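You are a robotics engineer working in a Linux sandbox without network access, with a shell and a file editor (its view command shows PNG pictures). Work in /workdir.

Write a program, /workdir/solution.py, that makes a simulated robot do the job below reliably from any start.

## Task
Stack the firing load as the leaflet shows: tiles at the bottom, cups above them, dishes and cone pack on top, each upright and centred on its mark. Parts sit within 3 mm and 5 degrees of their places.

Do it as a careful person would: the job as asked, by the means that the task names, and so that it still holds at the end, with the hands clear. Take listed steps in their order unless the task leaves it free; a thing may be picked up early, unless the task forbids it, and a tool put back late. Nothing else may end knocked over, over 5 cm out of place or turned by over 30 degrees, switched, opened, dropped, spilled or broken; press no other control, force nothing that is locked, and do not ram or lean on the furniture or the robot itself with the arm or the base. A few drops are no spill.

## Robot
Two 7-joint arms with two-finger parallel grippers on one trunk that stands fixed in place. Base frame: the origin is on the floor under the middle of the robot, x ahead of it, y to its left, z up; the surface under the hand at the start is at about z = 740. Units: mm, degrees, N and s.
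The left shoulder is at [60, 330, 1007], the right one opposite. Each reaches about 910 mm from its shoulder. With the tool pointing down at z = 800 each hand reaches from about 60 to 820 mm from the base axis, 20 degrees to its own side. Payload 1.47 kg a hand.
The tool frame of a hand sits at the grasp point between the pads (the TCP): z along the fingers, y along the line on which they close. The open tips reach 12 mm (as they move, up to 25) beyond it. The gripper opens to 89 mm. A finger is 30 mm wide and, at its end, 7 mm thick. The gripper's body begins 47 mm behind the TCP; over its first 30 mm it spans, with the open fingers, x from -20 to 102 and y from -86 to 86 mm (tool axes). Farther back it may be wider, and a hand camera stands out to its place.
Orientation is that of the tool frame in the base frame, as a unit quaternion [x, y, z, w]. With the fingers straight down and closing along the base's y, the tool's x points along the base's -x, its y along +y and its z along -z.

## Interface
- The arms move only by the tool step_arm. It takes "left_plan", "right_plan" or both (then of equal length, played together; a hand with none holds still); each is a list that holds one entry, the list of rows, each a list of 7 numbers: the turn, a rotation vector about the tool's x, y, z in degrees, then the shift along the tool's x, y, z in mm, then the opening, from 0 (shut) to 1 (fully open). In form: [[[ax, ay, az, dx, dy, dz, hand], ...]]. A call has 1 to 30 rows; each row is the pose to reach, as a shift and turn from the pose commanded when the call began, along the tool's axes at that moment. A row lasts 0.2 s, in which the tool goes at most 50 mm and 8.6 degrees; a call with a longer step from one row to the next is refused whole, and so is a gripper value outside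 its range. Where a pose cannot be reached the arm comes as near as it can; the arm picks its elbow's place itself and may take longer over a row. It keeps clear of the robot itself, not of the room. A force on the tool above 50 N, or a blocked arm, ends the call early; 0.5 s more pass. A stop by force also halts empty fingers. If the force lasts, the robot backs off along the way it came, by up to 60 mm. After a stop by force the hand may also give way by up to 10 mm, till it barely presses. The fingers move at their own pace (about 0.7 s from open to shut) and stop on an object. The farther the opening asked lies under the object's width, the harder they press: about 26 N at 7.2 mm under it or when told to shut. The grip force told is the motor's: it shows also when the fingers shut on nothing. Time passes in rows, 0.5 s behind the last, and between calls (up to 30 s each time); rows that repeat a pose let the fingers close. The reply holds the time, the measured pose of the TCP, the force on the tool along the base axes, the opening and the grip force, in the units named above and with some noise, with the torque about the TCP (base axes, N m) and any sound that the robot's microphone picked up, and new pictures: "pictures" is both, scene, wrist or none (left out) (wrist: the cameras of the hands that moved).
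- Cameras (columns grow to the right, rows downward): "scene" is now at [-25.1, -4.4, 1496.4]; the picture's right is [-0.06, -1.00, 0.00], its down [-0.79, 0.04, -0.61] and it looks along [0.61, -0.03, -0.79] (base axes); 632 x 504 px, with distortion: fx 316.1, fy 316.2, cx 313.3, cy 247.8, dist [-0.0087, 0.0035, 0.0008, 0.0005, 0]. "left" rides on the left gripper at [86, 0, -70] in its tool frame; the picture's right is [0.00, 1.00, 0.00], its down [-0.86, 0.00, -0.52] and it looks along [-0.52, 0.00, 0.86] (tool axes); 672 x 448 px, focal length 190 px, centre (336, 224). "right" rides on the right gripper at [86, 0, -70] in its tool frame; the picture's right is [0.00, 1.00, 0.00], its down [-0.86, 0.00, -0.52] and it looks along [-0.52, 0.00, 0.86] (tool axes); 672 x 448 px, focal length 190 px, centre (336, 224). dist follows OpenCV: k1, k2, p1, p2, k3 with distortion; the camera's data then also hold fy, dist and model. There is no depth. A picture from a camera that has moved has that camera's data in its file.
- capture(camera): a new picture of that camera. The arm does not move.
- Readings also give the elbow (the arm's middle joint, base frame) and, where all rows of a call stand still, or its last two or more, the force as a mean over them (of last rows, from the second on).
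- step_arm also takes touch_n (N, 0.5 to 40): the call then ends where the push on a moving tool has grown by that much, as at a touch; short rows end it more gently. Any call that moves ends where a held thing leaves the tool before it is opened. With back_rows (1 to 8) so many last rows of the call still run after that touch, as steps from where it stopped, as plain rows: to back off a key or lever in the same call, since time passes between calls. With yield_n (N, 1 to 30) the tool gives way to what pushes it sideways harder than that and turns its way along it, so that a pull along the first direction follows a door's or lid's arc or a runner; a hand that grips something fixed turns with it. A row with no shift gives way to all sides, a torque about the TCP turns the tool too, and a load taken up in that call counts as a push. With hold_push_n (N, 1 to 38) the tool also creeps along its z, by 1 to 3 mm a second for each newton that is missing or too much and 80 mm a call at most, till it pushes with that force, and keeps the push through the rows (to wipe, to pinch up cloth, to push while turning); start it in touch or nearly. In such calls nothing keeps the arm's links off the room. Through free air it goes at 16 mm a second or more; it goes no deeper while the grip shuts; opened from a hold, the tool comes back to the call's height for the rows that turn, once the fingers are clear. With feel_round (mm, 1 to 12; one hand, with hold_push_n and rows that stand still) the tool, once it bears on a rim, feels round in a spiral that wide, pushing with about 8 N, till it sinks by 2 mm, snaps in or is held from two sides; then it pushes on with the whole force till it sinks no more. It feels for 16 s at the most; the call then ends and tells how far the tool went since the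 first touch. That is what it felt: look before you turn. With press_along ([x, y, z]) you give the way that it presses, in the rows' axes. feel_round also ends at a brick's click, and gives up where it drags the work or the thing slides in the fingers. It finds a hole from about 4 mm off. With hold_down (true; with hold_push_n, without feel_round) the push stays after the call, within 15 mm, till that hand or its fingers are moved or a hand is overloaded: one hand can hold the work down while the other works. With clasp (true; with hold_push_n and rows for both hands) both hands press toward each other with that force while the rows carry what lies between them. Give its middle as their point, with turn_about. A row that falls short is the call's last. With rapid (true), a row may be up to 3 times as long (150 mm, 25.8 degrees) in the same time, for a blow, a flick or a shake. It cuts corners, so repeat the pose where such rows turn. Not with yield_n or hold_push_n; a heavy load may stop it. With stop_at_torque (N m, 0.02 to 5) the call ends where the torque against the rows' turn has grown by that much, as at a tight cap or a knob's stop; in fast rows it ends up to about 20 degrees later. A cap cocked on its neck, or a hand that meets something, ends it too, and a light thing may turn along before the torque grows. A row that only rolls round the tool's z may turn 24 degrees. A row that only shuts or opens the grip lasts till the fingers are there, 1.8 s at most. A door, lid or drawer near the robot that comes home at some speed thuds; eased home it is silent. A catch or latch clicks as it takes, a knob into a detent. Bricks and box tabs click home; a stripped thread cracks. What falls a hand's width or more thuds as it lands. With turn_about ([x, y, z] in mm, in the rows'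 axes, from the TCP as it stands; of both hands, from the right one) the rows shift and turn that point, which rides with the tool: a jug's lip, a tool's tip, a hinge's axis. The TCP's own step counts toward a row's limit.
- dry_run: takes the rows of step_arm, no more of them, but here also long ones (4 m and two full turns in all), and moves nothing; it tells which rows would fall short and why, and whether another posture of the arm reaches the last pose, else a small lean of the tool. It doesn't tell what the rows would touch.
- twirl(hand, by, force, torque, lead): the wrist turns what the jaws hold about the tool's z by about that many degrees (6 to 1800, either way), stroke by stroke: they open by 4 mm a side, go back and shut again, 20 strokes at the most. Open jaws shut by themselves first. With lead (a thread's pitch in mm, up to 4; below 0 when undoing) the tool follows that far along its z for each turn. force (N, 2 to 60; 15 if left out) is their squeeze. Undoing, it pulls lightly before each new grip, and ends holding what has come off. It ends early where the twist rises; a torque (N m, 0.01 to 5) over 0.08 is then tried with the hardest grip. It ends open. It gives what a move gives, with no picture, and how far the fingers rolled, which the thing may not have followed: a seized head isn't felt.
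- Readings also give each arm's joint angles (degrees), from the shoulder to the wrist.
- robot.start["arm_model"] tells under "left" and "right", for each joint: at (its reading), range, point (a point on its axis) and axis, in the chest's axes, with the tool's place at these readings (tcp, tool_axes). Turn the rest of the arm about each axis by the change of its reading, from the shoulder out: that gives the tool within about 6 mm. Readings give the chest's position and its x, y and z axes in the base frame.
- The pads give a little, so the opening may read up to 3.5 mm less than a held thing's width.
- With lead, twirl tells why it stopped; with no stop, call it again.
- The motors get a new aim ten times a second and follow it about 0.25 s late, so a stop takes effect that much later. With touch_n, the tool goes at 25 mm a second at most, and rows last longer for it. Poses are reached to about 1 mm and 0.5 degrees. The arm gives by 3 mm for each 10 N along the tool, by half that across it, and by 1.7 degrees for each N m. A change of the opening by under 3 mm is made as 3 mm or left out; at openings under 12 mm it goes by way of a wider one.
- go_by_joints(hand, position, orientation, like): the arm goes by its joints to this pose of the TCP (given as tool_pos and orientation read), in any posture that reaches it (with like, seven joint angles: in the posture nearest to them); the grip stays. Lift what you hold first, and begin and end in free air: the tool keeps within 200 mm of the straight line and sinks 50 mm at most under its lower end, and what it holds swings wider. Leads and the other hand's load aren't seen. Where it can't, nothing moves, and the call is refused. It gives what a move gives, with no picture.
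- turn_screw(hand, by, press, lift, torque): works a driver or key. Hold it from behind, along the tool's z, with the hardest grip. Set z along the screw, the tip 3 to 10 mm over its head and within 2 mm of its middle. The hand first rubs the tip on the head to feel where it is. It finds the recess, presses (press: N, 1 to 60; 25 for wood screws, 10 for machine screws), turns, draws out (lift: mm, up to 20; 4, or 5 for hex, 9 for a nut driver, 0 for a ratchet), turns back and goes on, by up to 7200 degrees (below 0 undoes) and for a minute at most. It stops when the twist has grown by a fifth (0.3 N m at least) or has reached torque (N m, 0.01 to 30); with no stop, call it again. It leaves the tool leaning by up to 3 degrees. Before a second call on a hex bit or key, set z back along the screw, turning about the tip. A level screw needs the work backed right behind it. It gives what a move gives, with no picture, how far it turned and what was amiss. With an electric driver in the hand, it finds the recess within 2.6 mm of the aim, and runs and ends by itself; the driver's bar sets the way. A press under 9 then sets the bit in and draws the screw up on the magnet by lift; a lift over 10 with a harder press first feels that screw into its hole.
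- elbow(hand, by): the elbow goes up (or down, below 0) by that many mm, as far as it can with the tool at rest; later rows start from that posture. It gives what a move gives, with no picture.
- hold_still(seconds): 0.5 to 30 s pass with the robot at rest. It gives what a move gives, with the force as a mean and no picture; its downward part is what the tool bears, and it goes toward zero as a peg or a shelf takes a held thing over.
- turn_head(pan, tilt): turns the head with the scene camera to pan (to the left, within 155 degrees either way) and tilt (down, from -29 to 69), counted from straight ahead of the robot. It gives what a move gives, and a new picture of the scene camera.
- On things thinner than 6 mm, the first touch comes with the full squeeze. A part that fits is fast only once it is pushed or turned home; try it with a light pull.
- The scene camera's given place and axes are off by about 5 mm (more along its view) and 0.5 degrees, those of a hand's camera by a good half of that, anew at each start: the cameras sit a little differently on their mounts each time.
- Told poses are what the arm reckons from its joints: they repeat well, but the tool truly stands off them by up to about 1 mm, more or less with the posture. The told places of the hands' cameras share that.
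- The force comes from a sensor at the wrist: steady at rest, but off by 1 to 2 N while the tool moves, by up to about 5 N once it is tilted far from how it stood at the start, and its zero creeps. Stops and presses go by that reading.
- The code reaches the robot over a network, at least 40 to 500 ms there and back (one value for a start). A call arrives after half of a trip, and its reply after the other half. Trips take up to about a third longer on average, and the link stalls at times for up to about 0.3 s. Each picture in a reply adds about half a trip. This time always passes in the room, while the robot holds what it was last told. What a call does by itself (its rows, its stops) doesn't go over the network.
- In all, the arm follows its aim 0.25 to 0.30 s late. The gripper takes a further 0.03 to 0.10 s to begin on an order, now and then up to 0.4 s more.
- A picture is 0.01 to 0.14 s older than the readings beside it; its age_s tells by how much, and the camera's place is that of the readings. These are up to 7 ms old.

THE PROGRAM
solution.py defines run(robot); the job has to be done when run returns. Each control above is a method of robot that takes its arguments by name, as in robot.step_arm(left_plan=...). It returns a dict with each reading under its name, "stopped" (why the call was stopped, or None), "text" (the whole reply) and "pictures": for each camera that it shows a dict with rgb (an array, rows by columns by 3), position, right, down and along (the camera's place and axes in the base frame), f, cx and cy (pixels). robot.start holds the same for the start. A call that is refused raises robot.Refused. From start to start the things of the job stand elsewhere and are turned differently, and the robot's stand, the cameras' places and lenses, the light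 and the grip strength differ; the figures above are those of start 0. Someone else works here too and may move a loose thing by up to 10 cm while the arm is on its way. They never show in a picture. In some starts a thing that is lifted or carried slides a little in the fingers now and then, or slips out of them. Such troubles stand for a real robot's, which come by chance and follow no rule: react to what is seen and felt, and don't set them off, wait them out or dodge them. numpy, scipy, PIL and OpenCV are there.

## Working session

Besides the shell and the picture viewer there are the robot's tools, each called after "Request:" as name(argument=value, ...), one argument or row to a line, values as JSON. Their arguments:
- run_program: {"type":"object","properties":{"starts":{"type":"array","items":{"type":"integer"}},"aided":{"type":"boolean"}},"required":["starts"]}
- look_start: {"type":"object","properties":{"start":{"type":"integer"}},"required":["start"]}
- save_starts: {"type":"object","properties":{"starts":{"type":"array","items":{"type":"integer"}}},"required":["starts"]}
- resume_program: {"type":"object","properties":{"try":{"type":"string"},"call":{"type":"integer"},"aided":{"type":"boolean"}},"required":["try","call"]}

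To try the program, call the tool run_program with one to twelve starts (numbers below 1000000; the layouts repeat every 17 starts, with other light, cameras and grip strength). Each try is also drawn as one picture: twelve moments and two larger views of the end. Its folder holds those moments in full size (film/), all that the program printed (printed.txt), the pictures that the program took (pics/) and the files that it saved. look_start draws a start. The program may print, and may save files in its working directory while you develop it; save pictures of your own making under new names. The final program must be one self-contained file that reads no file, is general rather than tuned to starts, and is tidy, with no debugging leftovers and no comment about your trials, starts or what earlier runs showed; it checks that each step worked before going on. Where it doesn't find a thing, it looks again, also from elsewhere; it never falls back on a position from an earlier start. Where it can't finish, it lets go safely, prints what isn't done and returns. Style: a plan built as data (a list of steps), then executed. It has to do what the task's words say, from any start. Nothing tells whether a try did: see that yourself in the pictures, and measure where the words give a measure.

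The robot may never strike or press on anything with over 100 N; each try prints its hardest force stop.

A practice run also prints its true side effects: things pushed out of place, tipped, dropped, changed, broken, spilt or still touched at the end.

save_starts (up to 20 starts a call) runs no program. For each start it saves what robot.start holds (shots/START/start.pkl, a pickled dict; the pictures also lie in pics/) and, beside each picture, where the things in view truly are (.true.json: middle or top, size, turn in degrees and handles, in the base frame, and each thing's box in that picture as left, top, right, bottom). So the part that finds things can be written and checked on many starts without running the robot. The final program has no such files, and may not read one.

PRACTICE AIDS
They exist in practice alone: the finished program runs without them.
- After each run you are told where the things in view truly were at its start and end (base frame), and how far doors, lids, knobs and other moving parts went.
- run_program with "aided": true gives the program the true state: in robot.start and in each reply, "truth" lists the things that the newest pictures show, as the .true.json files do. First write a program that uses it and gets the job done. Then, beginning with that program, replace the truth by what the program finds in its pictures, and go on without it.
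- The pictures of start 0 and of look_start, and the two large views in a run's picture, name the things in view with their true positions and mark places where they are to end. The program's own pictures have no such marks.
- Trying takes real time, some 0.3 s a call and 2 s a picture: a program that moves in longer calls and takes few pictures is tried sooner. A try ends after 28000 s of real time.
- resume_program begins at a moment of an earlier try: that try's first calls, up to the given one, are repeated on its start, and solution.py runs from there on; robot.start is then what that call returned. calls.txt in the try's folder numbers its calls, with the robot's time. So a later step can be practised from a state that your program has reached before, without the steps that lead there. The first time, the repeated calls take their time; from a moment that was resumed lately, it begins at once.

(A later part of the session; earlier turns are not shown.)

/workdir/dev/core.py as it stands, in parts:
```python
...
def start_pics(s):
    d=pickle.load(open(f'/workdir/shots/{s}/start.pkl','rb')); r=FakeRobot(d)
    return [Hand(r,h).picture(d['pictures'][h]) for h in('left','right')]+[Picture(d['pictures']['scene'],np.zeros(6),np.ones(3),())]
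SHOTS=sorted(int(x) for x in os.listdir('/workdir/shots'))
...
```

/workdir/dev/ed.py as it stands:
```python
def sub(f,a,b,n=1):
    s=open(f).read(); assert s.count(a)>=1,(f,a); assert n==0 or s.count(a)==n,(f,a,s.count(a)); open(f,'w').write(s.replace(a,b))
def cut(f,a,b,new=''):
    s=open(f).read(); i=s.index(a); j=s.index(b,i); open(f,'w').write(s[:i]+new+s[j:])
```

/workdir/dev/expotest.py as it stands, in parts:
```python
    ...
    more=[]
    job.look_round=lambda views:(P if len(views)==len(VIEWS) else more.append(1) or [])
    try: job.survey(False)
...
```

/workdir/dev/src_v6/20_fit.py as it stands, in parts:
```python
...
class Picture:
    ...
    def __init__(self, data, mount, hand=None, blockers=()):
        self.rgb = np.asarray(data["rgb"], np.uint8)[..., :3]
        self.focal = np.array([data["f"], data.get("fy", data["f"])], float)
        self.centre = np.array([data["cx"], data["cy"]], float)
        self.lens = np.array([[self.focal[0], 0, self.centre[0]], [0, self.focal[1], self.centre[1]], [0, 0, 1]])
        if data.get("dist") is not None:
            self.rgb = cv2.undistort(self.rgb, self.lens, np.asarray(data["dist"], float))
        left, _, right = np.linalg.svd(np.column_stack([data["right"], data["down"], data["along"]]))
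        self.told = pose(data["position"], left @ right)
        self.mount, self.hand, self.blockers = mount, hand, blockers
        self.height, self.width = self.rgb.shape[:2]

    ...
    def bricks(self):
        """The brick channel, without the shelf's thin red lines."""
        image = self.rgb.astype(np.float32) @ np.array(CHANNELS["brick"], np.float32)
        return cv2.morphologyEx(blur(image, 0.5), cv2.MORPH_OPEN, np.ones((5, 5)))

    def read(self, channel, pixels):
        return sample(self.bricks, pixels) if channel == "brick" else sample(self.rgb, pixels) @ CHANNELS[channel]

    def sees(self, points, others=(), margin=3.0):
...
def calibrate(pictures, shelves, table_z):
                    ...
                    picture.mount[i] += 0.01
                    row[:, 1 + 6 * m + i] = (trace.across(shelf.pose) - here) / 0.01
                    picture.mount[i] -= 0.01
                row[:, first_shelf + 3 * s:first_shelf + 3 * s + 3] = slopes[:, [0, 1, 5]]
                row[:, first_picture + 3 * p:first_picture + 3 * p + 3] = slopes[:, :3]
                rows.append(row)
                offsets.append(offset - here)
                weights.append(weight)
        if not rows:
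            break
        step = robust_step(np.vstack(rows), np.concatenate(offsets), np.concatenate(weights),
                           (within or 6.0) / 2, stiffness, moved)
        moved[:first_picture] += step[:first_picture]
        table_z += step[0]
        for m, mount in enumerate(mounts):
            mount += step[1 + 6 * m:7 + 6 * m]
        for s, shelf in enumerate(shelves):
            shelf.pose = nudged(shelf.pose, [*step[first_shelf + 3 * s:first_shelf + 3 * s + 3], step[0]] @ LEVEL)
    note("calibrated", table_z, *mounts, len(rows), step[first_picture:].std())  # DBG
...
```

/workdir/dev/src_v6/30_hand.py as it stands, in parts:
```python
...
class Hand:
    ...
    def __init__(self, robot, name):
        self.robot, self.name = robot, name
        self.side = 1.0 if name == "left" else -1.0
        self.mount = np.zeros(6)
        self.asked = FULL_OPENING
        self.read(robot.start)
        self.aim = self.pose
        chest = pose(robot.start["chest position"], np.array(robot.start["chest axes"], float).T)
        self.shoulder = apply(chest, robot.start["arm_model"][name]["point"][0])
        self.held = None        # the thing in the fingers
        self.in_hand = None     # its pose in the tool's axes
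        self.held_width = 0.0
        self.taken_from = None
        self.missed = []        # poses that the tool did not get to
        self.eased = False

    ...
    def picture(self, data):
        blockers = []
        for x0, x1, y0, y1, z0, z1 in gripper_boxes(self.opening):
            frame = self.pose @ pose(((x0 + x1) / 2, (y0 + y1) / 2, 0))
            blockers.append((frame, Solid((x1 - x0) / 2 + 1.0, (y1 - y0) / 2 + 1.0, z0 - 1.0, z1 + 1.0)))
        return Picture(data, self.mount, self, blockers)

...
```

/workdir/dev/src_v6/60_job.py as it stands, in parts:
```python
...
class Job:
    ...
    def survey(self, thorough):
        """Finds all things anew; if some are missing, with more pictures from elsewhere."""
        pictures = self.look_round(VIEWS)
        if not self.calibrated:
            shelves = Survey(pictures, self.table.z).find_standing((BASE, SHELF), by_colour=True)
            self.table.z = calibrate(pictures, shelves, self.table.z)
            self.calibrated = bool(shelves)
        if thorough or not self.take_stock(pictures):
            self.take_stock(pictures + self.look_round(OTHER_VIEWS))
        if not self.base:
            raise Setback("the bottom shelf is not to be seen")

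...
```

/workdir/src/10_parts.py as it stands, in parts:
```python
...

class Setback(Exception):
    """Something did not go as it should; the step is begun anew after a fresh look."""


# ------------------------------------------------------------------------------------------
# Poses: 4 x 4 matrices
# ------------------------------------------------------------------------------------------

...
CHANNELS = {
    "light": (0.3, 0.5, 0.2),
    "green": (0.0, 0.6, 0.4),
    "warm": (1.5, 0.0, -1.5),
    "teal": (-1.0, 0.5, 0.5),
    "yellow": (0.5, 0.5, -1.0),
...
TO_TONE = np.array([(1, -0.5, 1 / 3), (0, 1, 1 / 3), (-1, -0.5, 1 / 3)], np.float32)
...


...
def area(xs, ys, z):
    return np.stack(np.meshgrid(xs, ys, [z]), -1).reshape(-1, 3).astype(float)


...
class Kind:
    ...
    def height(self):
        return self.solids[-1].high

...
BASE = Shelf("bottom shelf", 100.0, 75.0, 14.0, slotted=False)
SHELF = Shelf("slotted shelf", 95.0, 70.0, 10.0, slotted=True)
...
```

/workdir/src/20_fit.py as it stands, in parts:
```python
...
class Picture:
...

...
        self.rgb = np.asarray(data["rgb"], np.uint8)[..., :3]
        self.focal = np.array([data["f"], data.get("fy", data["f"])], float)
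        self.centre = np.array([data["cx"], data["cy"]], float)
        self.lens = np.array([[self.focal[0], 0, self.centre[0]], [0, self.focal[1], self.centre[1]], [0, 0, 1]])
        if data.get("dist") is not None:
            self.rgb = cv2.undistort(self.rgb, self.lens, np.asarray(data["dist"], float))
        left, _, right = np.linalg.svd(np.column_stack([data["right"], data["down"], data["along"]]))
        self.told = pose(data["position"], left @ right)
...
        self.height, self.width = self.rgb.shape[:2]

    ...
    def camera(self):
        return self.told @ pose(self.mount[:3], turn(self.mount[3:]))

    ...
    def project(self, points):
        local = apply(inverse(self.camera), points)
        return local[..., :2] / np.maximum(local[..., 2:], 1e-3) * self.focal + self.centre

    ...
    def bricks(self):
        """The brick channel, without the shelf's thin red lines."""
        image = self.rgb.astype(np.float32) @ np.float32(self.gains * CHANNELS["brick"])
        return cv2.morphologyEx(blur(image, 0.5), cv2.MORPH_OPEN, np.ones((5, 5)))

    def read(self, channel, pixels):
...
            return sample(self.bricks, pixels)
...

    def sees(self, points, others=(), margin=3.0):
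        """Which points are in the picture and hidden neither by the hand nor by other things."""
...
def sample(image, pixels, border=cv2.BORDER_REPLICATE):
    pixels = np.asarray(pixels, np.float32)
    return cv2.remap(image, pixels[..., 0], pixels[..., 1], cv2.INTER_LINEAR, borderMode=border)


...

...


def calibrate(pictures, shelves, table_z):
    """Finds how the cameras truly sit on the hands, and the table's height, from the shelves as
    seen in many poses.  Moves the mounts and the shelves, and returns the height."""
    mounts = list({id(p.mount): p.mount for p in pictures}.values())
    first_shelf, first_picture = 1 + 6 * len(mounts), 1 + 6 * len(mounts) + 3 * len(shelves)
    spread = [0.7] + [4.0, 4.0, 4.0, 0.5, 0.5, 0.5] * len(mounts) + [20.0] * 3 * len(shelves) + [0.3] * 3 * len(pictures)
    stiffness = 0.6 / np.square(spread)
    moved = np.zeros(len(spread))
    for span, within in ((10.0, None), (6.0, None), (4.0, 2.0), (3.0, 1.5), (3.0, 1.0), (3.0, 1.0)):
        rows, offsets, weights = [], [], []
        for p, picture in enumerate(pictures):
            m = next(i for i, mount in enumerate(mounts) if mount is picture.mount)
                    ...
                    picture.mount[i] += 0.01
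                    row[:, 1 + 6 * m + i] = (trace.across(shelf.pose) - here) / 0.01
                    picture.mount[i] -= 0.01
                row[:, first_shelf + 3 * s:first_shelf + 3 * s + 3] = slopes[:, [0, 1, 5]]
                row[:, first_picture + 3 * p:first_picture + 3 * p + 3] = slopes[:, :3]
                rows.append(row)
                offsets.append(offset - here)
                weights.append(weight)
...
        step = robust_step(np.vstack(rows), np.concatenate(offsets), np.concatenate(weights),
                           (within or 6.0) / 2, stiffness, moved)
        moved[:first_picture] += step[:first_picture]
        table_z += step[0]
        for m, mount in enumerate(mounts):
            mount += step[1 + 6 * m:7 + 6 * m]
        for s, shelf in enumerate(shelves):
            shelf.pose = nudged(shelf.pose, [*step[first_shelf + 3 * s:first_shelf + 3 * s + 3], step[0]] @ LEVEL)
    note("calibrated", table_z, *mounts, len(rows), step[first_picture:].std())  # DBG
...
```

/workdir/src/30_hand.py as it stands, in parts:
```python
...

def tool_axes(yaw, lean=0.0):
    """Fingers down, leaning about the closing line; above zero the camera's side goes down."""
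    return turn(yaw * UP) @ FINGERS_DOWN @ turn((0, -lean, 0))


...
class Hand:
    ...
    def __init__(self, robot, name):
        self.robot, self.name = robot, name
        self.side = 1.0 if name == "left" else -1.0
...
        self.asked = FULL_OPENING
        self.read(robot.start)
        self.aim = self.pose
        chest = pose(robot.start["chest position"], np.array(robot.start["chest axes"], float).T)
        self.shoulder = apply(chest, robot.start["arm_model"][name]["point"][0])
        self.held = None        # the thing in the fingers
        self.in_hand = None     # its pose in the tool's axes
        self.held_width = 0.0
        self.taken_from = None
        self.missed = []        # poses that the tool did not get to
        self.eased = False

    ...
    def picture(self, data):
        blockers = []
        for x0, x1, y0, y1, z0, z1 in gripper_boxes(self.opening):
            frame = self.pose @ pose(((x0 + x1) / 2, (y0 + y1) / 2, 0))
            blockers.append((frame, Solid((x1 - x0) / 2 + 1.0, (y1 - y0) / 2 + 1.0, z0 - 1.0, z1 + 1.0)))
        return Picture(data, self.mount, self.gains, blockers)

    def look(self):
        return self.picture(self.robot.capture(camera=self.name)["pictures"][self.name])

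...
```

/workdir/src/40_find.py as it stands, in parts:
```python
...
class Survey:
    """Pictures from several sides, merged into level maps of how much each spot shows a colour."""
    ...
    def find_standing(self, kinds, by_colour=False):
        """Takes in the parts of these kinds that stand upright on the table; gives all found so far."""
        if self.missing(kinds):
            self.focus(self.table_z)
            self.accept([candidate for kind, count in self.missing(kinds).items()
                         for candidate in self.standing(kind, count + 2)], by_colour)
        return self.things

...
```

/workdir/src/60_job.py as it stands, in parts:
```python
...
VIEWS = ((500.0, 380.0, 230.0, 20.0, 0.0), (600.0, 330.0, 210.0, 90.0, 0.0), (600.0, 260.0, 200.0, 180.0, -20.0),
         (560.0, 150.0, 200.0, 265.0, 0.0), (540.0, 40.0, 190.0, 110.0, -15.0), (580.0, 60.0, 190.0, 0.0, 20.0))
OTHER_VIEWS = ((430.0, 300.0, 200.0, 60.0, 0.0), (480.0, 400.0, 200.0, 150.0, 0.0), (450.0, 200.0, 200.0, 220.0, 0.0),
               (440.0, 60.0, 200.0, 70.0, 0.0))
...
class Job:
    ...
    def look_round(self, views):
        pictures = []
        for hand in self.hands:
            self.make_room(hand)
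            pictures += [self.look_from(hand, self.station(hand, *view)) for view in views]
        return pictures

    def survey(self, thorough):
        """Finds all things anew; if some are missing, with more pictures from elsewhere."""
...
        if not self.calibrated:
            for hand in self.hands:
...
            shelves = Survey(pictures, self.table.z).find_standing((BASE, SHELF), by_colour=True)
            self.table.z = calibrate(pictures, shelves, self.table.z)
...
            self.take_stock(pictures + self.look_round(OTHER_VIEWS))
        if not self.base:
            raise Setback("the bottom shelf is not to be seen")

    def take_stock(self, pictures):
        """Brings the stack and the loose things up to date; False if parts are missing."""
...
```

```bash
cd /workdir && cat > /tmp/e.py <<'E'
import sys; sys.path.insert(0,'dev')
from ed import *
P='src/10_parts.py'
sub(P,'''BRIGHT_COLOURS = {"clay": (0.48, 0.39, 0.23), "white": (0.62, 0.59, 0.54)}     # red, green and blue, likewise
''','''# The colours that an overexposed camera clips, as such logarithms of red, green and blue.
BRIGHT_COLOURS = {"clay": (0.48, 0.39, 0.23), "white": (0.62, 0.59, 0.54), "pink": (0.48, 0.17, 0.27)}
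''')
F='src/20_fit.py'
cut(F,'''    """A picture with its camera.''','        self.rgb = np.asarray','''    """A picture with its camera.  All pictures of one camera share its `mount`, the shift and turn
    in its axes by which it truly stands off its told pose, and the `gains` that undo its colour cast."""

    def __init__(self, data, mount, gains, blockers):
''')
sub(F,'self.mount, self.hand, self.blockers = mount, hand, blockers','self.mount, self.gains, self.blockers = mount, gains, blockers')
sub(F,'self.rgb.astype(np.float32) @ np.array(CHANNELS["brick"], np.float32)','self.rgb.astype(np.float32) @ np.float32(self.gains * CHANNELS["brick"])')
sub(F,'''        return sample(self.bricks, pixels) if channel == "brick" else sample(self.rgb, pixels) @ CHANNELS[channel]
''','''        if channel == "brick":
            return sample(self.bricks, pixels)
        return sample(self.rgb, pixels) @ (self.gains * CHANNELS[channel])
''')
sub(F,'''def calibrate(pictures, shelves, table_z):
    """Finds how the cameras truly sit on the hands, and the table's height, from the shelves as
    seen in many poses.  Moves the mounts and the shelves, and returns the height."""
''','''def balance(pictures, table_z):
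    """Sets the gains of the camera that took these pictures so that the table shows a light grey."""
    spots = area(np.arange(340.0, 700.0, 20.0), np.arange(-400.0, 400.0, 20.0), table_z)
    grey = np.median(np.vstack([sample(p.rgb, p.project(spots)[None])[0, p.sees(spots)] for p in pictures]), axis=0)
    pictures[0].gains[:] = max(grey.mean(), 120.0) / grey


def calibrate(pictures, shelves, table_z):
    """Finds how the cameras truly sit on the hands, and the table's height, from the shelves as
    seen in many poses.  Moves the mounts and the shelves, and returns the height."""
''')
sub(F,'''        if not rows:
            break
''','''        if len(rows) < 6:
            raise Setback("the shelves are not seen well enough to calibrate the cameras by")
''')
H='src/30_hand.py'
cut(H,'class Setback(Exception):','def tool_axes')
sub(P,'''# ------------------------------------------------------------------------------------------
# Poses: 4 x 4''','''
class Setback(Exception):
    """Something did not go as it should; the step is begun anew after a fresh look."""


# ------------------------------------------------------------------------------------------
# Poses: 4 x 4''')
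sub(H,'        self.mount = np.zeros(6)\n','        self.mount, self.gains = np.zeros(6), np.ones(3)\n')
sub(H,'Picture(data, self.mount, self, blockers)','Picture(data, self.mount, self.gains, blockers)')
J='src/60_job.py'
cut(J,'        pictures = self.look_round(VIEWS)\n','        if not self.base:\n            raise Setback("the bottom','''        pictures = self.look_round(VIEWS + OTHER_VIEWS * thorough)
        if not self.calibrated:
            for hand in self.hands:
                balance([picture for picture in pictures if picture.gains is hand.gains], self.table.z)
            shelves = Survey(pictures, self.table.z).find_standing((BASE, SHELF), by_colour=True)
            self.table.z = calibrate(pictures, shelves, self.table.z)
            self.calibrated = True
        if not self.take_stock(pictures) and not thorough:
            self.take_stock(pictures + self.look_round(OTHER_VIEWS))
''')
C='dev/core.py'
sub(C,"Picture(d['pictures']['scene'],np.zeros(6))","Picture(d['pictures']['scene'],np.zeros(6),np.ones(3),())")
sub('dev/expotest.py','P if views is VIEWS else','P if len(views)==len(VIEWS) else')
E
python3 /tmp/e.py; export OMP_NUM_THREADS=1; R="runs/010_start2 runs/010_start3 runs/011_start13 runs/011_start6"
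(python3 dev/expotest.py 185,185,182 $R > /tmp/o1.txt 2>&1; python3 dev/expotest.py 187,150,120 $R > /tmp/o3.txt 2>&1 ) & (python3 dev/expotest.py none runs/023_start121 runs/023_start122 runs/029_start332 runs/029_start341 runs/017_start47 > /tmp/o2.txt 2>&1; python3 dev/expotest.py 120,168,187 $R > /tmp/o4.txt 2>&1); wait; for f in 1 2 3 4; do echo o$f; cat /tmp/o$f.txt; done
```

```text
o1
== 2 z 741.3 [] 16  worst [2.01 0.58] rows 26 bulk 3361
    bott 0.97+0.90/0.99 slot 0.95+0.60/0.80 shor 1.03+0.82/1.38 tall 0.97+0.83/1.25 tile 0.95+0.85/0.81 cup 1.13+0.80/ dish 1.02+0.66/0.91 cone 1.02+0.84/1.15
== 3 z 740.9 [] 16  worst [1.49 0.64] rows 26 bulk 8905
    bott 0.94+0.58/0.95 slot 0.95+0.63/0.71 shor 1.07+0.84/1.37 tall 0.94+0.83/1.17 tile 0.96+0.61/0.77 cup 1.13+0.67/ dish 1.04+0.54/0.73 cone 1.07+0.86/1.39
== 13 z 740.9 [] 16  worst [2.2  0.67] rows 23 bulk 5434
    bott 0.96+0.80/1.11 slot 0.88+0.78/0.77 shor 1.00+0.75/1.29 tall 0.91+0.85/1.23 tile 0.94+0.67/0.80 cup 1.07+0.63/ dish 0.95+0.52/ cone 1.08+0.77/1.46
== 6 z 740.1 [] 16  worst [1.4 0.5] rows 25 bulk 3520
    bott 0.97+0.67/0.95 slot 0.97+0.66/0.81 shor 0.81+0.89/1.29 tall 0.92+0.88/1.21 tile 0.92+0.64/0.82 cup 1.08+0.68/ dish 1.05+0.66/0.87 cone 1.07+0.94/1.10
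o2
== 121 z 740.9 [] 15 MORE worst [1.29 1.22] rows 26 bulk 3966
    bott 0.94+0.98/0.91 slot 0.93+0.87/0.95 shor 1.03+0.79/1.32 tall 0.82+0.88/1.19 tile 0.94+0.88/ cup 0.98+0.82/ dish 0.81+0.65/0.82 cone 0.97+0.81/0.98
== 122 z 739.9 [] 16  worst [1.78 0.92] rows 27 bulk 8799
    bott 0.95+0.96/0.97 slot 0.93+0.89/0.66 shor 1.06+0.84/1.29 tall 0.88+0.90/1.06 tile 0.96+0.92/ cup 1.06+0.83/ dish 1.07+0.75/ cone 1.06+0.89/1.17
== 332 z 740.2 [] 16  worst [1.24 0.58] rows 24 bulk 6444
    bott 0.96+1.00/0.99 slot 0.94+1.00/0.74 shor 1.02+0.93/1.30 tall 0.82+0.95/1.12 tile 0.98+0.99/ cup 1.10+0.88/ dish 1.16+0.73/ cone 1.09+0.68/0.93
== 341 z 740.6 [] 16  worst [1.63 0.86] rows 28 bulk 7271
    bott 0.97+0.89/0.95 slot 0.97+0.88/0.77 shor 1.03+0.90/1.39 tall 0.95+0.90/ tile 0.94+0.83/ cup 1.09+0.92/ dish 1.11+0.81/ cone 1.12+0.96/1.38
== 47 z 740.1 [] 16  worst [2.56 0.39] rows 24 bulk 5521
    bott 0.95+1.00/1.07 slot 0.86+0.96/0.76 shor 0.99+0.88/1.29 tall 0.90+0.88/1.26 tile 0.97+0.97/ cup 1.10+0.91/ dish 1.17+0.85/ cone 1.10+0.85/1.04
o3
== 2 z 741.1 [] 16  worst [1.72 0.58] rows 26 bulk 3291
    bott 0.97+0.98/1.00 slot 0.96+0.87/0.93 shor 1.03+0.83/1.36 tall 0.95+0.87/1.23 tile 0.92+0.98/ cup 1.13+0.84/ dish 1.00+0.67/0.88 cone 1.02+0.83/1.11
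== 3 z 740.6 [] 16  worst [1.26 0.68] rows 26 bulk 8902
    bott 0.94+0.95/0.96 slot 0.94+0.91/ shor 1.02+0.90/1.37 tall 0.95+0.80/1.16 tile 0.92+0.90/ cup 1.14+0.69/ dish 1.03+0.53/0.73 cone 1.07+0.92/1.38
== 13 z 740.7 [] 15 MORE worst [1.39 0.57] rows 24 bulk 6286
    bott 0.96+0.99/0.94 slot 0.81+0.98/0.73 shor 0.92+0.90/1.34 tall 0.91+0.84/1.25 tile 0.92+0.86/ cup 1.11+0.85/ dish 0.91+0.55/ cone 1.09+0.78/1.50
== 6 z 739.9 [] 16  worst [1.46 0.4 ] rows 26 bulk 3434
    bott 0.97+0.94/0.96 slot 0.92+0.94/0.88 shor 0.84+0.88/1.33 tall 0.94+0.90/1.19 tile 0.90+0.85/ cup 1.09+0.78/ dish 1.03+0.64/0.82 cone 1.08+0.95/1.07
o4
== 2 z 741.1 [] 16  worst [1.77 0.53] rows 26 bulk 3302
    bott 0.95+0.93/0.99 slot 0.95+0.62/0.85 shor 1.02+0.82/1.35 tall 0.94+0.86/1.27 tile 0.95+0.82/ cup 1.12+0.78/ dish 1.16+0.89/0.95 cone 1.03+0.84/0.75
== 3 z 740.5 [] 16  worst [1.16 0.78] rows 26 bulk 8905
    bott 0.93+0.63/0.93 slot 0.91+0.69/ shor 1.03+0.88/1.36 tall 0.94+0.83/1.16 tile 0.96+0.73/ cup 1.13+0.67/ dish 1.14+0.63/ cone 1.09+0.89/1.42
== 13 z 740.9 [] 16  worst [1.53 0.53] rows 16 bulk 5493
    bott 0.94+0.92/1.15 slot 0.87+0.84/0.75 shor 0.93+0.91/1.32 tall 0.90+0.85/1.28 tile 0.96+0.70/ cup 1.05+0.68/ dish 1.10+0.77/0.75 cone 1.10+0.88/1.37
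== 6 z 739.8 [] 16  worst [1.38 0.37] rows 26 bulk 3457
    bott 0.97+0.74/0.97 slot 0.97+0.75/0.80 shor 0.81+0.90/1.30 tall 0.94+0.90/1.21 tile 0.96+0.69/ cup 1.07+0.72/ dish 1.16+0.79/0.85 cone 1.07+0.96/1.01
```

```bash
cd /workdir; ls; ls dev src; wc -l src/*; cat src/10_parts.py
```

```text
dev
pics
runs
shots
solution.py
src
start0
dev:
a.png
acc.py
b.png
base.py
bias.py
body.py
build.py
bulk01.png
bulk02.png
bulk03.png
bulk04.png
bulk05.png
bulk06.png
bulk07.png
bulk08.png
bulk09.png
bulk10.png
bulk11.png
bulk12.png
bulk13.png
bulk14.png
bulk15.png
bulk16.png
c.png
case00.pkl
case01.pkl
case02.pkl
case03.pkl
case04.pkl
case05.pkl
case06.pkl
case07.pkl
case08.pkl
case09.pkl
case10.pkl
case11.pkl
case12.pkl
case13.pkl
case14.pkl
case15.pkl
case16.pkl
case17.pkl
case18.pkl
case19.pkl
cases.py
col.py
col2.py
core.py
cp.py
crop.py
d0.txt
d1.txt
dbg.py
det.py
dev
dry.py
dryfall.py
drymove.py
ed.py
ex1.py
ex2.py
ex3.py
ex4.py
ex5.py
ex6.py
ex7.py
expo.py
expo2.pkl
expo2.py
expotest.py
final.py
g.py
gather.py
holds.py
ik.py
inh2.py
inhand.py
k0.pkl
last_solution.py
lay.py
layers.py
lookonly.py
meas.py
meas2.py
meas3.py
meas4.py
mem.py
mont.py
moves.py
o1.py
o2.py
o3.py
ortho0.py
pink.py
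placed.py
potshape.py
pres.py
raw.py
rel.py
ringq.py
runs
shade.py
shelfoff.py
show.py
snaps.py
src_v1
src_v2
src_v3
src_v4
src_v5
src_v5_mid
src_v6
stock.py
stray.py
stress.py
surveys.py
table01.pkl
table02.pkl
table03.pkl
table04.pkl
table05.pkl
table06.pkl
table07.pkl
table08.pkl
table09.pkl
table10.pkl
table11.pkl
table12.pkl
table13.pkl
table14.pkl
table15.pkl
table16.pkl
tables.py
tagp.py
util.py
views.py

src:
10_parts.py
20_fit.py
30_hand.py
40_find.py
50_plan.py
60_job.py
   501 src/10_parts.py
   278 src/20_fit.py
   207 src/30_hand.py
   357 src/40_find.py
   281 src/50_plan.py
   556 src/60_job.py
  2180 total
"""Stacks the kiln firing load as the leaflet shows it.

The parts are found with the cameras and measured by fitting their known outlines to the
pictures.  The job is a list of steps (see PLAN); each is carried out by looking, gripping,
carrying, setting down by touch and looking again.  Lengths are in mm, angles in degrees.
"""
from collections import Counter
from dataclasses import dataclass, replace
from functools import cached_property, lru_cache, partial
from itertools import islice, product, takewhile

import cv2
import numpy as np
from scipy.ndimage import gaussian_filter1d, maximum_filter1d
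from scipy.spatial.transform import Rotation


class Setback(Exception):
    """Something did not go as it should; the step is begun anew after a fresh look."""


# ------------------------------------------------------------------------------------------
# Poses: 4 x 4 matrices
# ------------------------------------------------------------------------------------------

UP = np.array([0.0, 0.0, 1.0])


def pose(position=(0, 0, 0), rotation=None):
    matrix = np.eye(4)
    matrix[:3, 3] = position
    if rotation is not None:
        matrix[:3, :3] = rotation
    return matrix


def turn(vector):
    return Rotation.from_rotvec(vector, degrees=True).as_matrix()


def turn_between(start, end):
    """The turn from one pose to another, as a rotation vector in the axes of the first."""
    return Rotation.from_matrix(start[:3, :3].T @ end[:3, :3]).as_rotvec(degrees=True)


def upright(x, y, z, yaw=0.0):
    return pose((x, y, z), turn(yaw * UP))


def shifted(frame, by):
    return pose(by) @ frame


def nudged(frame, twist):
    """The pose after a shift and a turn about its own origin, both along the outer axes."""
    return pose(frame[:3, 3] + twist[:3], turn(twist[3:]) @ frame[:3, :3])


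def apply(frame, points):
    return np.asarray(points, float) @ frame[:3, :3].T + frame[:3, 3]


def inverse(frame):
    return pose(-frame[:3, :3].T @ frame[:3, 3], frame[:3, :3].T)


def yaw_of(frame):
    return float(np.degrees(np.arctan2(frame[1, 0] - frame[0, 1], frame[0, 0] + frame[1, 1])))


def tilt_of(frame):
    return float(np.degrees(np.arccos(np.clip(frame[2, 2], -1, 1))))


def wrap(angle, period=360.0):
    return (angle + period / 2) % period - period / 2


def unit(vectors):
    return vectors / np.maximum(np.linalg.norm(vectors, axis=-1, keepdims=True), 1e-9)


def gap(a, b):
    """The level distance between two poses."""
    return float(np.linalg.norm(a[:2, 3] - b[:2, 3]))


# ------------------------------------------------------------------------------------------
# The parts of the kit.  A part's origin is the middle of its underside.
# ------------------------------------------------------------------------------------------

RINGS = ((-59.0, 0.0), (59.0, 0.0))
RECTANGLE = (0.0, 53.0)
PEGS = ((-78.0, 54.0), (78.0, 54.0), (0.0, -54.0))
PEG_HEIGHT = 6.0
SPIGOT_HEIGHT = 16.0
PEG_RADIUS = 4.5

# Mixes of red, green and blue in which an edge stands out.
CHANNELS = {
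    "light": (0.3, 0.5, 0.2),
    "green": (0.0, 0.6, 0.4),
    "warm": (1.5, 0.0, -1.5),
    "teal": (-1.0, 0.5, 0.5),
    "yellow": (0.5, 0.5, -1.0),
    "pink": (0.9, -1.5, 0.6),
    "brick": (0.6, -0.5, -0.65),
}

# Colours, as ranges of warmth, greenness and lightness: logarithms, against the bare table's.
COLOURS = {
    "table": ((-0.07, 0.07), (-0.035, 0.035), (-0.8, 0.25)),
    "clay": ((0.12, 0.43), (-0.02, 0.06), (-0.8, 0.7)),
    "white": ((-0.15, 0.18), (-0.05, 0.04), (0.3, 9.0)),
    "teal": ((-9.0, -0.07), (0.0, 9.0), (-9.0, 9.0)),
    "yellow": ((0.34, 9.0), (0.055, 9.0), (-9.0, 9.0)),
    "brick": ((0.36, 0.8), (-0.12, 0.0), (-0.9, 0.2)),
    "terracotta": ((0.37, 0.7), (-0.02, 0.05), (-0.8, 0.7)),
    "pink": ((0.05, 0.6), (-9.0, -0.06), (-0.6, 9.0)),
    "green": ((-9.0, 0.5), (0.03, 9.0), (-9.0, 9.0)),
}
COLOUR_BLUR = (0.02, 0.008, 0.05)
TO_TONE = np.array([(1, -0.5, 1 / 3), (0, 1, 1 / 3), (-1, -0.5, 1 / 3)], np.float32)
# The colours that an overexposed camera clips, as such logarithms of red, green and blue.
BRIGHT_COLOURS = {"clay": (0.48, 0.39, 0.23), "white": (0.62, 0.59, 0.54), "pink": (0.48, 0.17, 0.27)}


@dataclass(frozen=True)
class Solid:
    """An upright cylinder (half_y is None) or box in a part's axes."""
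    half_x: float
    half_y: float
    low: float
    high: float

    @property
    def narrow(self):
        return self.half_y or self.half_x

    def corners(self, grow=0.0):
        levels = (self.low, self.high + grow)
        if self.half_y is None:
            return np.vstack([ring(self.half_x + grow, z) for z in levels])
        x, y = self.half_x + grow, self.half_y + grow
        return np.vstack([area((-x, x), (-y, y), z) for z in levels])

    def distance(self, points):
        """How far points are from the solid; below zero inside it."""
        if self.half_y is None:
            side = np.hypot(points[..., 0], points[..., 1]) - self.half_x
        else:
            out_x, out_y = np.abs(points[..., 0]) - self.half_x, np.abs(points[..., 1]) - self.half_y
            side = np.hypot(np.maximum(out_x, 0), np.maximum(out_y, 0)) + np.minimum(np.maximum(out_x, out_y), 0)
        end = np.maximum(points[..., 2] - self.high, self.low - points[..., 2])
        return np.hypot(np.maximum(side, 0), np.maximum(end, 0)) + np.minimum(np.maximum(side, end), 0)

    def hides(self, points, eye, grow=0.0):
        """Which of the points the solid hides from the eye."""
        ray = eye - points
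        ray = np.where(np.abs(ray) < 1e-6, 1e-6, ray)
        slabs = [(2, self.low - grow, self.high + grow)]
        enter, leave = np.zeros(len(points)), np.ones(len(points))
        if self.half_y is None:
            a = (ray[:, :2] ** 2).sum(1)
            b = (ray[:, :2] * points[:, :2]).sum(1)
            c = (points[:, :2] ** 2).sum(1) - (self.half_x + grow) ** 2
            root = np.sqrt(np.maximum(b * b - a * c, 0))
            enter, leave = np.maximum(enter, (-b - root) / a), np.minimum(leave, (-b + root) / a)
        else:
            slabs += [(0, -self.half_x - grow, self.half_x + grow), (1, -self.half_y - grow, self.half_y + grow)]
        for axis, low, high in slabs:
            one, two = (low - points[:, axis]) / ray[:, axis], (high - points[:, axis]) / ray[:, axis]
            enter, leave = np.maximum(enter, np.minimum(one, two)), np.minimum(leave, np.maximum(one, two))
        return enter < leave


@dataclass
class Edge:
    """Points on an outline, with the way along it and the way across it to its outer side.

    Each cue is a channel and how it changes there: 'falls' or 'rises' going outward, 'line'
    for a thin dark stroke, 'any' where the background decides.
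    """
    points: np.ndarray
    along: np.ndarray
    outward: np.ndarray
    cues: tuple

    def only(self, keep):
        return Edge(self.points[keep], self.along[keep], self.outward[keep], self.cues)


@dataclass
class Patch:
    """Points in a part's axes that show a colour to the side that they face; with a weight below
    zero, that don't."""
    colour: str
    weight: float
    points: np.ndarray
    faces: tuple = (0.0, 0.0, 1.0)


def wall(colour, radius, levels, count):
    return Patch(colour, 1.0, np.vstack([ring(radius, z, count) for z in levels]), np.tile(spokes(count), (len(levels), 1)))


def sides(colour, weight, half_x, half_y, z):
    outline = rectangle((0, 0), half_x, half_y, z, 8.0)
    return Patch(colour, weight, outline.points, outline.outward)


def area(xs, ys, z):
    return np.stack(np.meshgrid(xs, ys, [z]), -1).reshape(-1, 3).astype(float)


def ring(radius, z, count=20):
    return radius * spokes(count) + z * UP


def spokes(count):
    angles = (np.arange(count) + 0.5) * 2 * np.pi / count
    return np.column_stack([np.cos(angles), np.sin(angles), np.zeros(count)])


def circle(centre, radius, count, *cues):
    outward = spokes(count)
    return Edge(np.asarray(centre, float) + radius * outward, np.cross(UP, outward), outward, cues)


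def polygon(corners, z, spacing, *cues, trim=3.0):
    """The sides of a level polygon whose corners are given anticlockwise."""
    points, along = [], []
    corners = np.column_stack([corners, np.full(len(corners), z)])
    for start, end in zip(corners, np.roll(corners, -1, axis=0)):
        length = np.linalg.norm(end - start)
        for step in np.linspace(trim, length - trim, max(2, int(length / spacing))):
            along.append((end - start) / length)
            points.append(start + step * along[-1])
    return Edge(np.array(points), np.array(along), np.cross(along, UP), cues)


def rectangle(centre, half_x, half_y, z, spacing, *cues):
    corners = np.array([(1, 1), (-1, 1), (-1, -1), (1, -1)]) * (half_x, half_y) + centre
    return polygon(corners, z, spacing, *cues)


def facing(edge, eye):
    return ((eye - edge.points) * edge.outward).sum(1) > 0


def brim(radius, z, side, eye, count, *cues):
    """Where the top (side 1) or the foot (side -1) of a cylinder shows against the background."""
    edge = circle((0, 0, z), radius, count, *cues)
    return edge.only(facing(edge, eye) != ((eye[2] - z) * side > 0))


def box_outline(halves, rounding, eye, spacing, *cues):
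    """The edges of a standing box with rounded edges that show against the background."""
    points, along, outward = [], [], []
    core = np.array(halves) - rounding
    for axis in range(3):
        way, one, two = np.roll(np.eye(3), -axis, axis=0)
        for faces in ((one, two), (one, -two), (-one, two), (-one, -two)):
            centre = halves[2] * UP + sum(faces) * core
            if np.prod(np.array(faces) @ (eye - centre)) < 0:
                out = unit(np.cross(way, eye - centre))
                out *= np.sign(out @ sum(faces))
                steps = np.linspace(-core[axis], core[axis], int(2 * core[axis] / spacing) + 1)
                points += [centre + rounding * out + step * way for step in steps]
                along += [way] * len(steps)
                outward += [out] * len(steps)
    return Edge(np.array(points), np.array(along), np.array(outward), cues)


def flanks(radius, low, high, eye, count, *cues):
    """The two lines along which the side of a cylinder turns out of sight."""
    distance = np.hypot(eye[0], eye[1])
    angles = np.arctan2(eye[1], eye[0]) + np.array([-1, 1]) * np.arccos(min(radius / max(distance, 1e-6), 1))
    outward = np.repeat(np.column_stack([np.cos(angles), np.sin(angles), (0, 0)]), count, axis=0)
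    points = radius * outward + np.outer(np.tile(np.linspace(low, high, count), 2), UP)
    edge = Edge(points, np.tile(UP, (2 * count, 1)), outward, cues)
    return edge.only(np.full(2 * count, distance > 1.3 * radius))


class Kind:
    """A sort of part: its solids, colours and outlines, and how it is gripped."""
    name = ""
    solids = ()
    patches = ()          # level patches by which it is known where it stands upright
    skin = ()             # patches all over it, by which it is known however it lies
    signals = ()          # colours that give it away
    symmetry = 360.0      # the turn after which it looks the same; 0 for a round part
    grip_turns = ()       # yaws of the hand against the part's; any for a round part
    tip_height = 2.0      # of the fingertips over its underside when gripped
    room = 9.0            # between each open finger and the part
    max_lean = 30.0
    engages = 0.0         # how far what it is put on sticks into it

    @property
    def height(self):
        return self.solids[-1].high

    @property
    def middle(self):
        return self.solids[0].high / 2 * UP

    @property
    def steadiness(self):
        """From how far tilted it falls back on its underside."""
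        return np.degrees(np.arctan2(self.solids[0].narrow, self.middle[2]))

    @property
    def overlap(self):
        """How far it can slide down before it leaves the fingers."""
        return self.solids[0].high - self.tip_height

    @property
    def lead(self):
        """From how high it is lowered slowly."""
        return max(self.height - self.tip_height - 3.0, 18.0)

    def corners(self):
        return np.vstack([solid.corners() for solid in self.solids])

    def width(self, yaw):
        """Across the part, for a hand at that yaw against it."""
        return 2 * (self.solids[0].half_x if abs(wrap(yaw, 180.0)) > 45 else self.solids[0].narrow)

    def rest(self, turned):
        """Its pose when it rests on a level plane, turned by that vector, with its body over the origin."""
        frame = pose(rotation=turn(turned))
        x, y, _ = apply(frame, self.middle)
        return shifted(frame, (-x, -y, -apply(frame, self.corners())[:, 2].min()))

    def edges(self, eye):
        raise NotImplementedError


class Shelf(Kind):
    grip_turns, tip_height, room, max_lean, engages = (0.0, 180.0), 2.0, 7.0, 20.0, SPIGOT_HEIGHT
    signals = ("white",)

    def __init__(self, name, half_x, half_y, thickness, slotted):
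        self.name = name
        self.solids = (Solid(half_x, half_y, 0.0, thickness),)
        slots = area((-12, -4, 4, 12), (-24.5, 24.5), thickness / 2 if slotted else thickness)
        self.patches = (
            Patch("white", 0.2, area((-78, -59, -40, 40, 59, 78), (-16, 0, 16), thickness)),
            Patch("white", 0.15, area((-20, -10, 0, 10, 20), (49, 57), thickness)),
            Patch("clay", 0.15, area((-22, -14, 14, 22), (-49, -57), thickness)),
            Patch("clay", 0.2, area((-90, -62, -44, 44, 62, 90), (-64, -44, 44, 64), thickness)),
            Patch("table" if slotted else "clay", 0.15, slots),
            Patch("clay" if slotted else "table", -0.3, slots),
            Patch("table", 0.15, rectangle((0, 0), half_x + 9, half_y + 9, thickness, 15.0).points))
        self.skin = (
            Patch("white", 1.0, area((-87, -72, -46, -28, 28, 46, 72, 87), (-34, -12, 12, 34), thickness)),
            Patch("white", 2.0, area((-23, 0, 23), (46, 60), thickness)),
            Patch("clay", 1.0, area((-92, -60, -33, 33, 60, 92), (-67, -41, 41, 67), thickness)),
            Patch("clay", 2.0, area((-20, 20), (-60, -46, -8, 8), thickness)),
            Patch("clay", -1.0, area((-70, -45, 45, 70), (0,), thickness)))
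        self.marks = [circle((*centre, thickness), 27.3, 48, ("green", "line")) for centre in RINGS]
        self.marks.append(rectangle(RECTANGLE, 27.9, 11.4, thickness, 4.0, ("green", "line")))
        self.marks.append(rectangle((0, 0), half_x - 0.3, half_y - 0.3, thickness, 8.0, ("light", "falls")))
        if slotted:
            self.marks += [rectangle((0, y), 23.0, 12.4, thickness, 5.0, ("light", "rises")) for y in (-24.5, 24.5)]

    def width(self, yaw):
        """Across the bar between the slots."""
        return 24.0

    def edges(self, eye):
        return self.marks


class Prop(Kind):
    symmetry, engages, signals = 0.0, PEG_HEIGHT, ("clay",)

    def __init__(self, name, shoulder):
        self.name, self.shoulder = name, shoulder
        self.solids = (Solid(12.0, None, 0.0, shoulder), Solid(PEG_RADIUS, None, shoulder, shoulder + SPIGOT_HEIGHT))
        self.tip_height = max(4.0, shoulder - 36.0)
        levels = (4.0, shoulder / 2, shoulder - 2.0)
        self.patches = (*(Patch("clay", weight, ring(7.0, z, 8)) for z, weight in zip(levels, (0.4, 0.3, 0.6))),
                        *(Patch("clay", -0.35, ring(21.0, z)) for z in levels),
                        Patch("clay", -0.3, ring(7.0, shoulder + 28.0, 8)))
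        self.skin = (wall("clay", 11.5, np.linspace(1.0, shoulder - 1.0, 5), 12), wall("clay", 3.5, shoulder + np.array([7, 11, 15]), 6),
                     Patch("clay", 1.0, ring(10.0, shoulder, 8)), Patch("clay", 1.0, ring(10.0, 0.0, 8), -UP))

    def edges(self, eye):
        body, spigot = self.solids
        hue, shade = ("warm", "falls"), ("light", "any")
        shoulder = circle((0, 0, body.high - 0.3), body.half_x - 0.3, 28, shade)
        return [brim(body.half_x, 0.2, -1, eye, 28, hue, shade),
                brim(body.half_x, body.high - 0.3, 1, eye, 28, hue, shade),
                shoulder.only(np.full(28, eye[2] > body.high)),
                brim(spigot.half_x - 1.1, spigot.high - 0.3, 1, eye, 14, shade),
                flanks(body.half_x, 2.0, body.high - 1.5, eye, int(body.high / 3), hue, shade),
                flanks(spigot.half_x, spigot.low + 2.0, spigot.high - 2.5, eye, 5, shade)]


class Pot(Kind):
    symmetry = 0.0

    def __init__(self, name, radius, height, colour, tip_height):
        self.name, self.colour, self.tip_height = name, colour, tip_height
        self.solids = (Solid(radius, None, 0.0, height),)
        self.signals = (colour,)
        self.patches = (Patch(colour, 1.3, ring(radius - 2.0, height)), Patch(colour, -1.0, ring(8.0, height, 8)),
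                        Patch(colour, -0.4, ring(radius + 12.0, height)))
        self.skin = (wall(colour, radius - 1.0, np.linspace(5.0, height - 1.0, int(height / 10)), 14),
                     Patch(colour, 1.0, ring(radius - 2.0, height)), Patch(colour, -1.0, ring(radius - 9.0, height, 10)),
                     Patch(colour, 1.0, np.vstack([ring(radius - 6.0, 0.0, 14), ring(8.0, 0.0, 6)]), -UP))

    def edges(self, eye):
        radius, height = self.solids[0].half_x, self.height
        cue, taper = (self.colour, "falls"), 0.02 * height
        from_the_side = abs(eye[2]) < 0.5 * np.hypot(eye[0], eye[1])
        foot = (radius - 6.0, 0.8) if from_the_side else (radius - 1.1 - taper, 4.6 + 2 * taper)
        inner = circle((0, 0, height - 0.2), radius - 3.7, 40, (self.colour, "rises"))
        return [brim(*foot, -1, eye, 40, cue),
                brim(radius - 0.2, height + 0.2, 1, eye, 40, cue),
                inner.only(np.full(40, eye[2] > height + 0.15 * np.hypot(eye[0], eye[1]))),
                flanks(radius - taper, 8.0, height - 2.0, eye, int(height / 5), cue)]


class Tile(Kind):
    name, symmetry, grip_turns, tip_height, max_lean = "tile", 90.0, (0.0, 90.0, 180.0, 270.0), 2.2, 25.0
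    solids = (Solid(23.0, 23.0, 0.0, 9.0),)
    signals = ("pink", "terracotta")
    patches = (Patch("pink", 0.6, ring(9.5, 9.0)), Patch("white", 0.4, area((-18, 18), (-18, 18), 9.0)),
               Patch("white", -0.4, rectangle((0, 0), 28.0, 28.0, 9.0, 8.0).points))
    skin = (Patch("pink", 2.0, np.vstack([ring(7.5, 9.0, 8), ring(12.0, 9.0, 12)])),
            Patch("white", 2.0, area((-21, -15, 15, 21), (-21, -15, 15, 21), 9.0)),
            Patch("terracotta", 2.0, area((-21.5, -12, 0, 12, 21.5), (-21.5, -12, 0, 12, 21.5), 0.0), -UP),
            sides("terracotta", 0.2, 23.0, 23.0, 4.0))

    def __init__(self):
        angles = np.arange(16) * np.pi / 8
        radii = np.tile((18.3, 13.6), 8)
        star = np.column_stack([radii * np.cos(angles), radii * np.sin(angles)])
        self.marks = [rectangle((0, 0), 23.0, 23.0, self.height, 3.5, ("light", "falls")),
                      polygon(star, self.height, 2.5, ("pink", "falls"), trim=2.3),
                      circle((0, 0, self.height), 4.6, 12, ("yellow", "falls"))]

    def edges(self, eye):
        rise = unit(eye - self.middle)[2]
        cues = [("warm", "falls")] + [("light", "falls")] * int(rise > 0)
        return self.marks if rise > 0.3 else [box_outline((23.0, 23.0, 4.5), 0.8, eye, 3.0, *cues)]


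class ConePack(Kind):
    name, grip_turns, tip_height, max_lean = "cone pack", (0.0, 90.0, 180.0, 270.0), 2.5, 25.0
    solids = (Solid(24.0, 9.0, 0.0, 12.0), Solid(18.0, 3.0, 12.0, 36.0))
    signals = ("brick",)
    patches = (Patch("brick", 0.8, area(np.linspace(-20, 20, 9), (-5, 5), 6.0)),
               Patch("brick", -0.8, rectangle((0, 0), 32.0, 17.0, 6.0, 6.0).points),
               Patch("pink", 0.25, area((-15,), (0,), 19.0)), Patch("green", 0.25, area((15,), (0,), 19.0)))
    skin = (Patch("brick", 1.0, area((-22, -8, 8, 22), (-6, 6), 12.0)), Patch("brick", 1.0, area((-22, -8, 8, 22), (-6, 6), 0.0), -UP),
            sides("brick", 1.0, 24.0, 9.0, 3.0), sides("brick", 1.0, 24.0, 9.0, 9.0),
            *(Patch(colour, 1.0, ring(1.0, 0.0, 6) + (x, 0, z), spokes(6) + UP)
              for colour, x in (("pink", -15), ("green", 15)) for z in (17, 22)))

    def edges(self, eye):
        return [box_outline((24.0, 9.0, 5.9), 3.2, eye, 2.2, ("brick", "falls"))]


BASE = Shelf("bottom shelf", 100.0, 75.0, 14.0, slotted=False)
SHELF = Shelf("slotted shelf", 95.0, 70.0, 10.0, slotted=True)
SHORT_PROP = Prop("short prop", 26.0)
TALL_PROP = Prop("tall prop", 56.0)
CUP = Pot("cup", 23.0, 44.0, "teal", 9.0)
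DISH = Pot("dish", 27.0, 20.0, "yellow", 3.0)
TILE = Tile()
CONES = ConePack()
KIT = {BASE: 1, SHELF: 2, SHORT_PROP: 3, TALL_PROP: 3, TILE: 2, CUP: 2, DISH: 2, CONES: 1}


@dataclass(eq=False)
class Thing:
    """A part and where it is believed to be."""
    kind: Kind
    pose: np.ndarray

    @property
    def fallen(self):
        return tilt_of(self.pose) > 1.0

    @property
    def middle(self):
        return apply(self.pose, self.kind.middle)

    @property
    def top(self):
        return float(apply(self.pose, self.kind.corners())[:, 2].max())

    def bears(self, other):
        """Whether the other thing is over this one."""
        x, y, z = apply(inverse(self.pose), other.middle)
        return z > self.kind.height and self.kind.solids[0].distance(np.array([x, y, 0.0])) < 8.0
```

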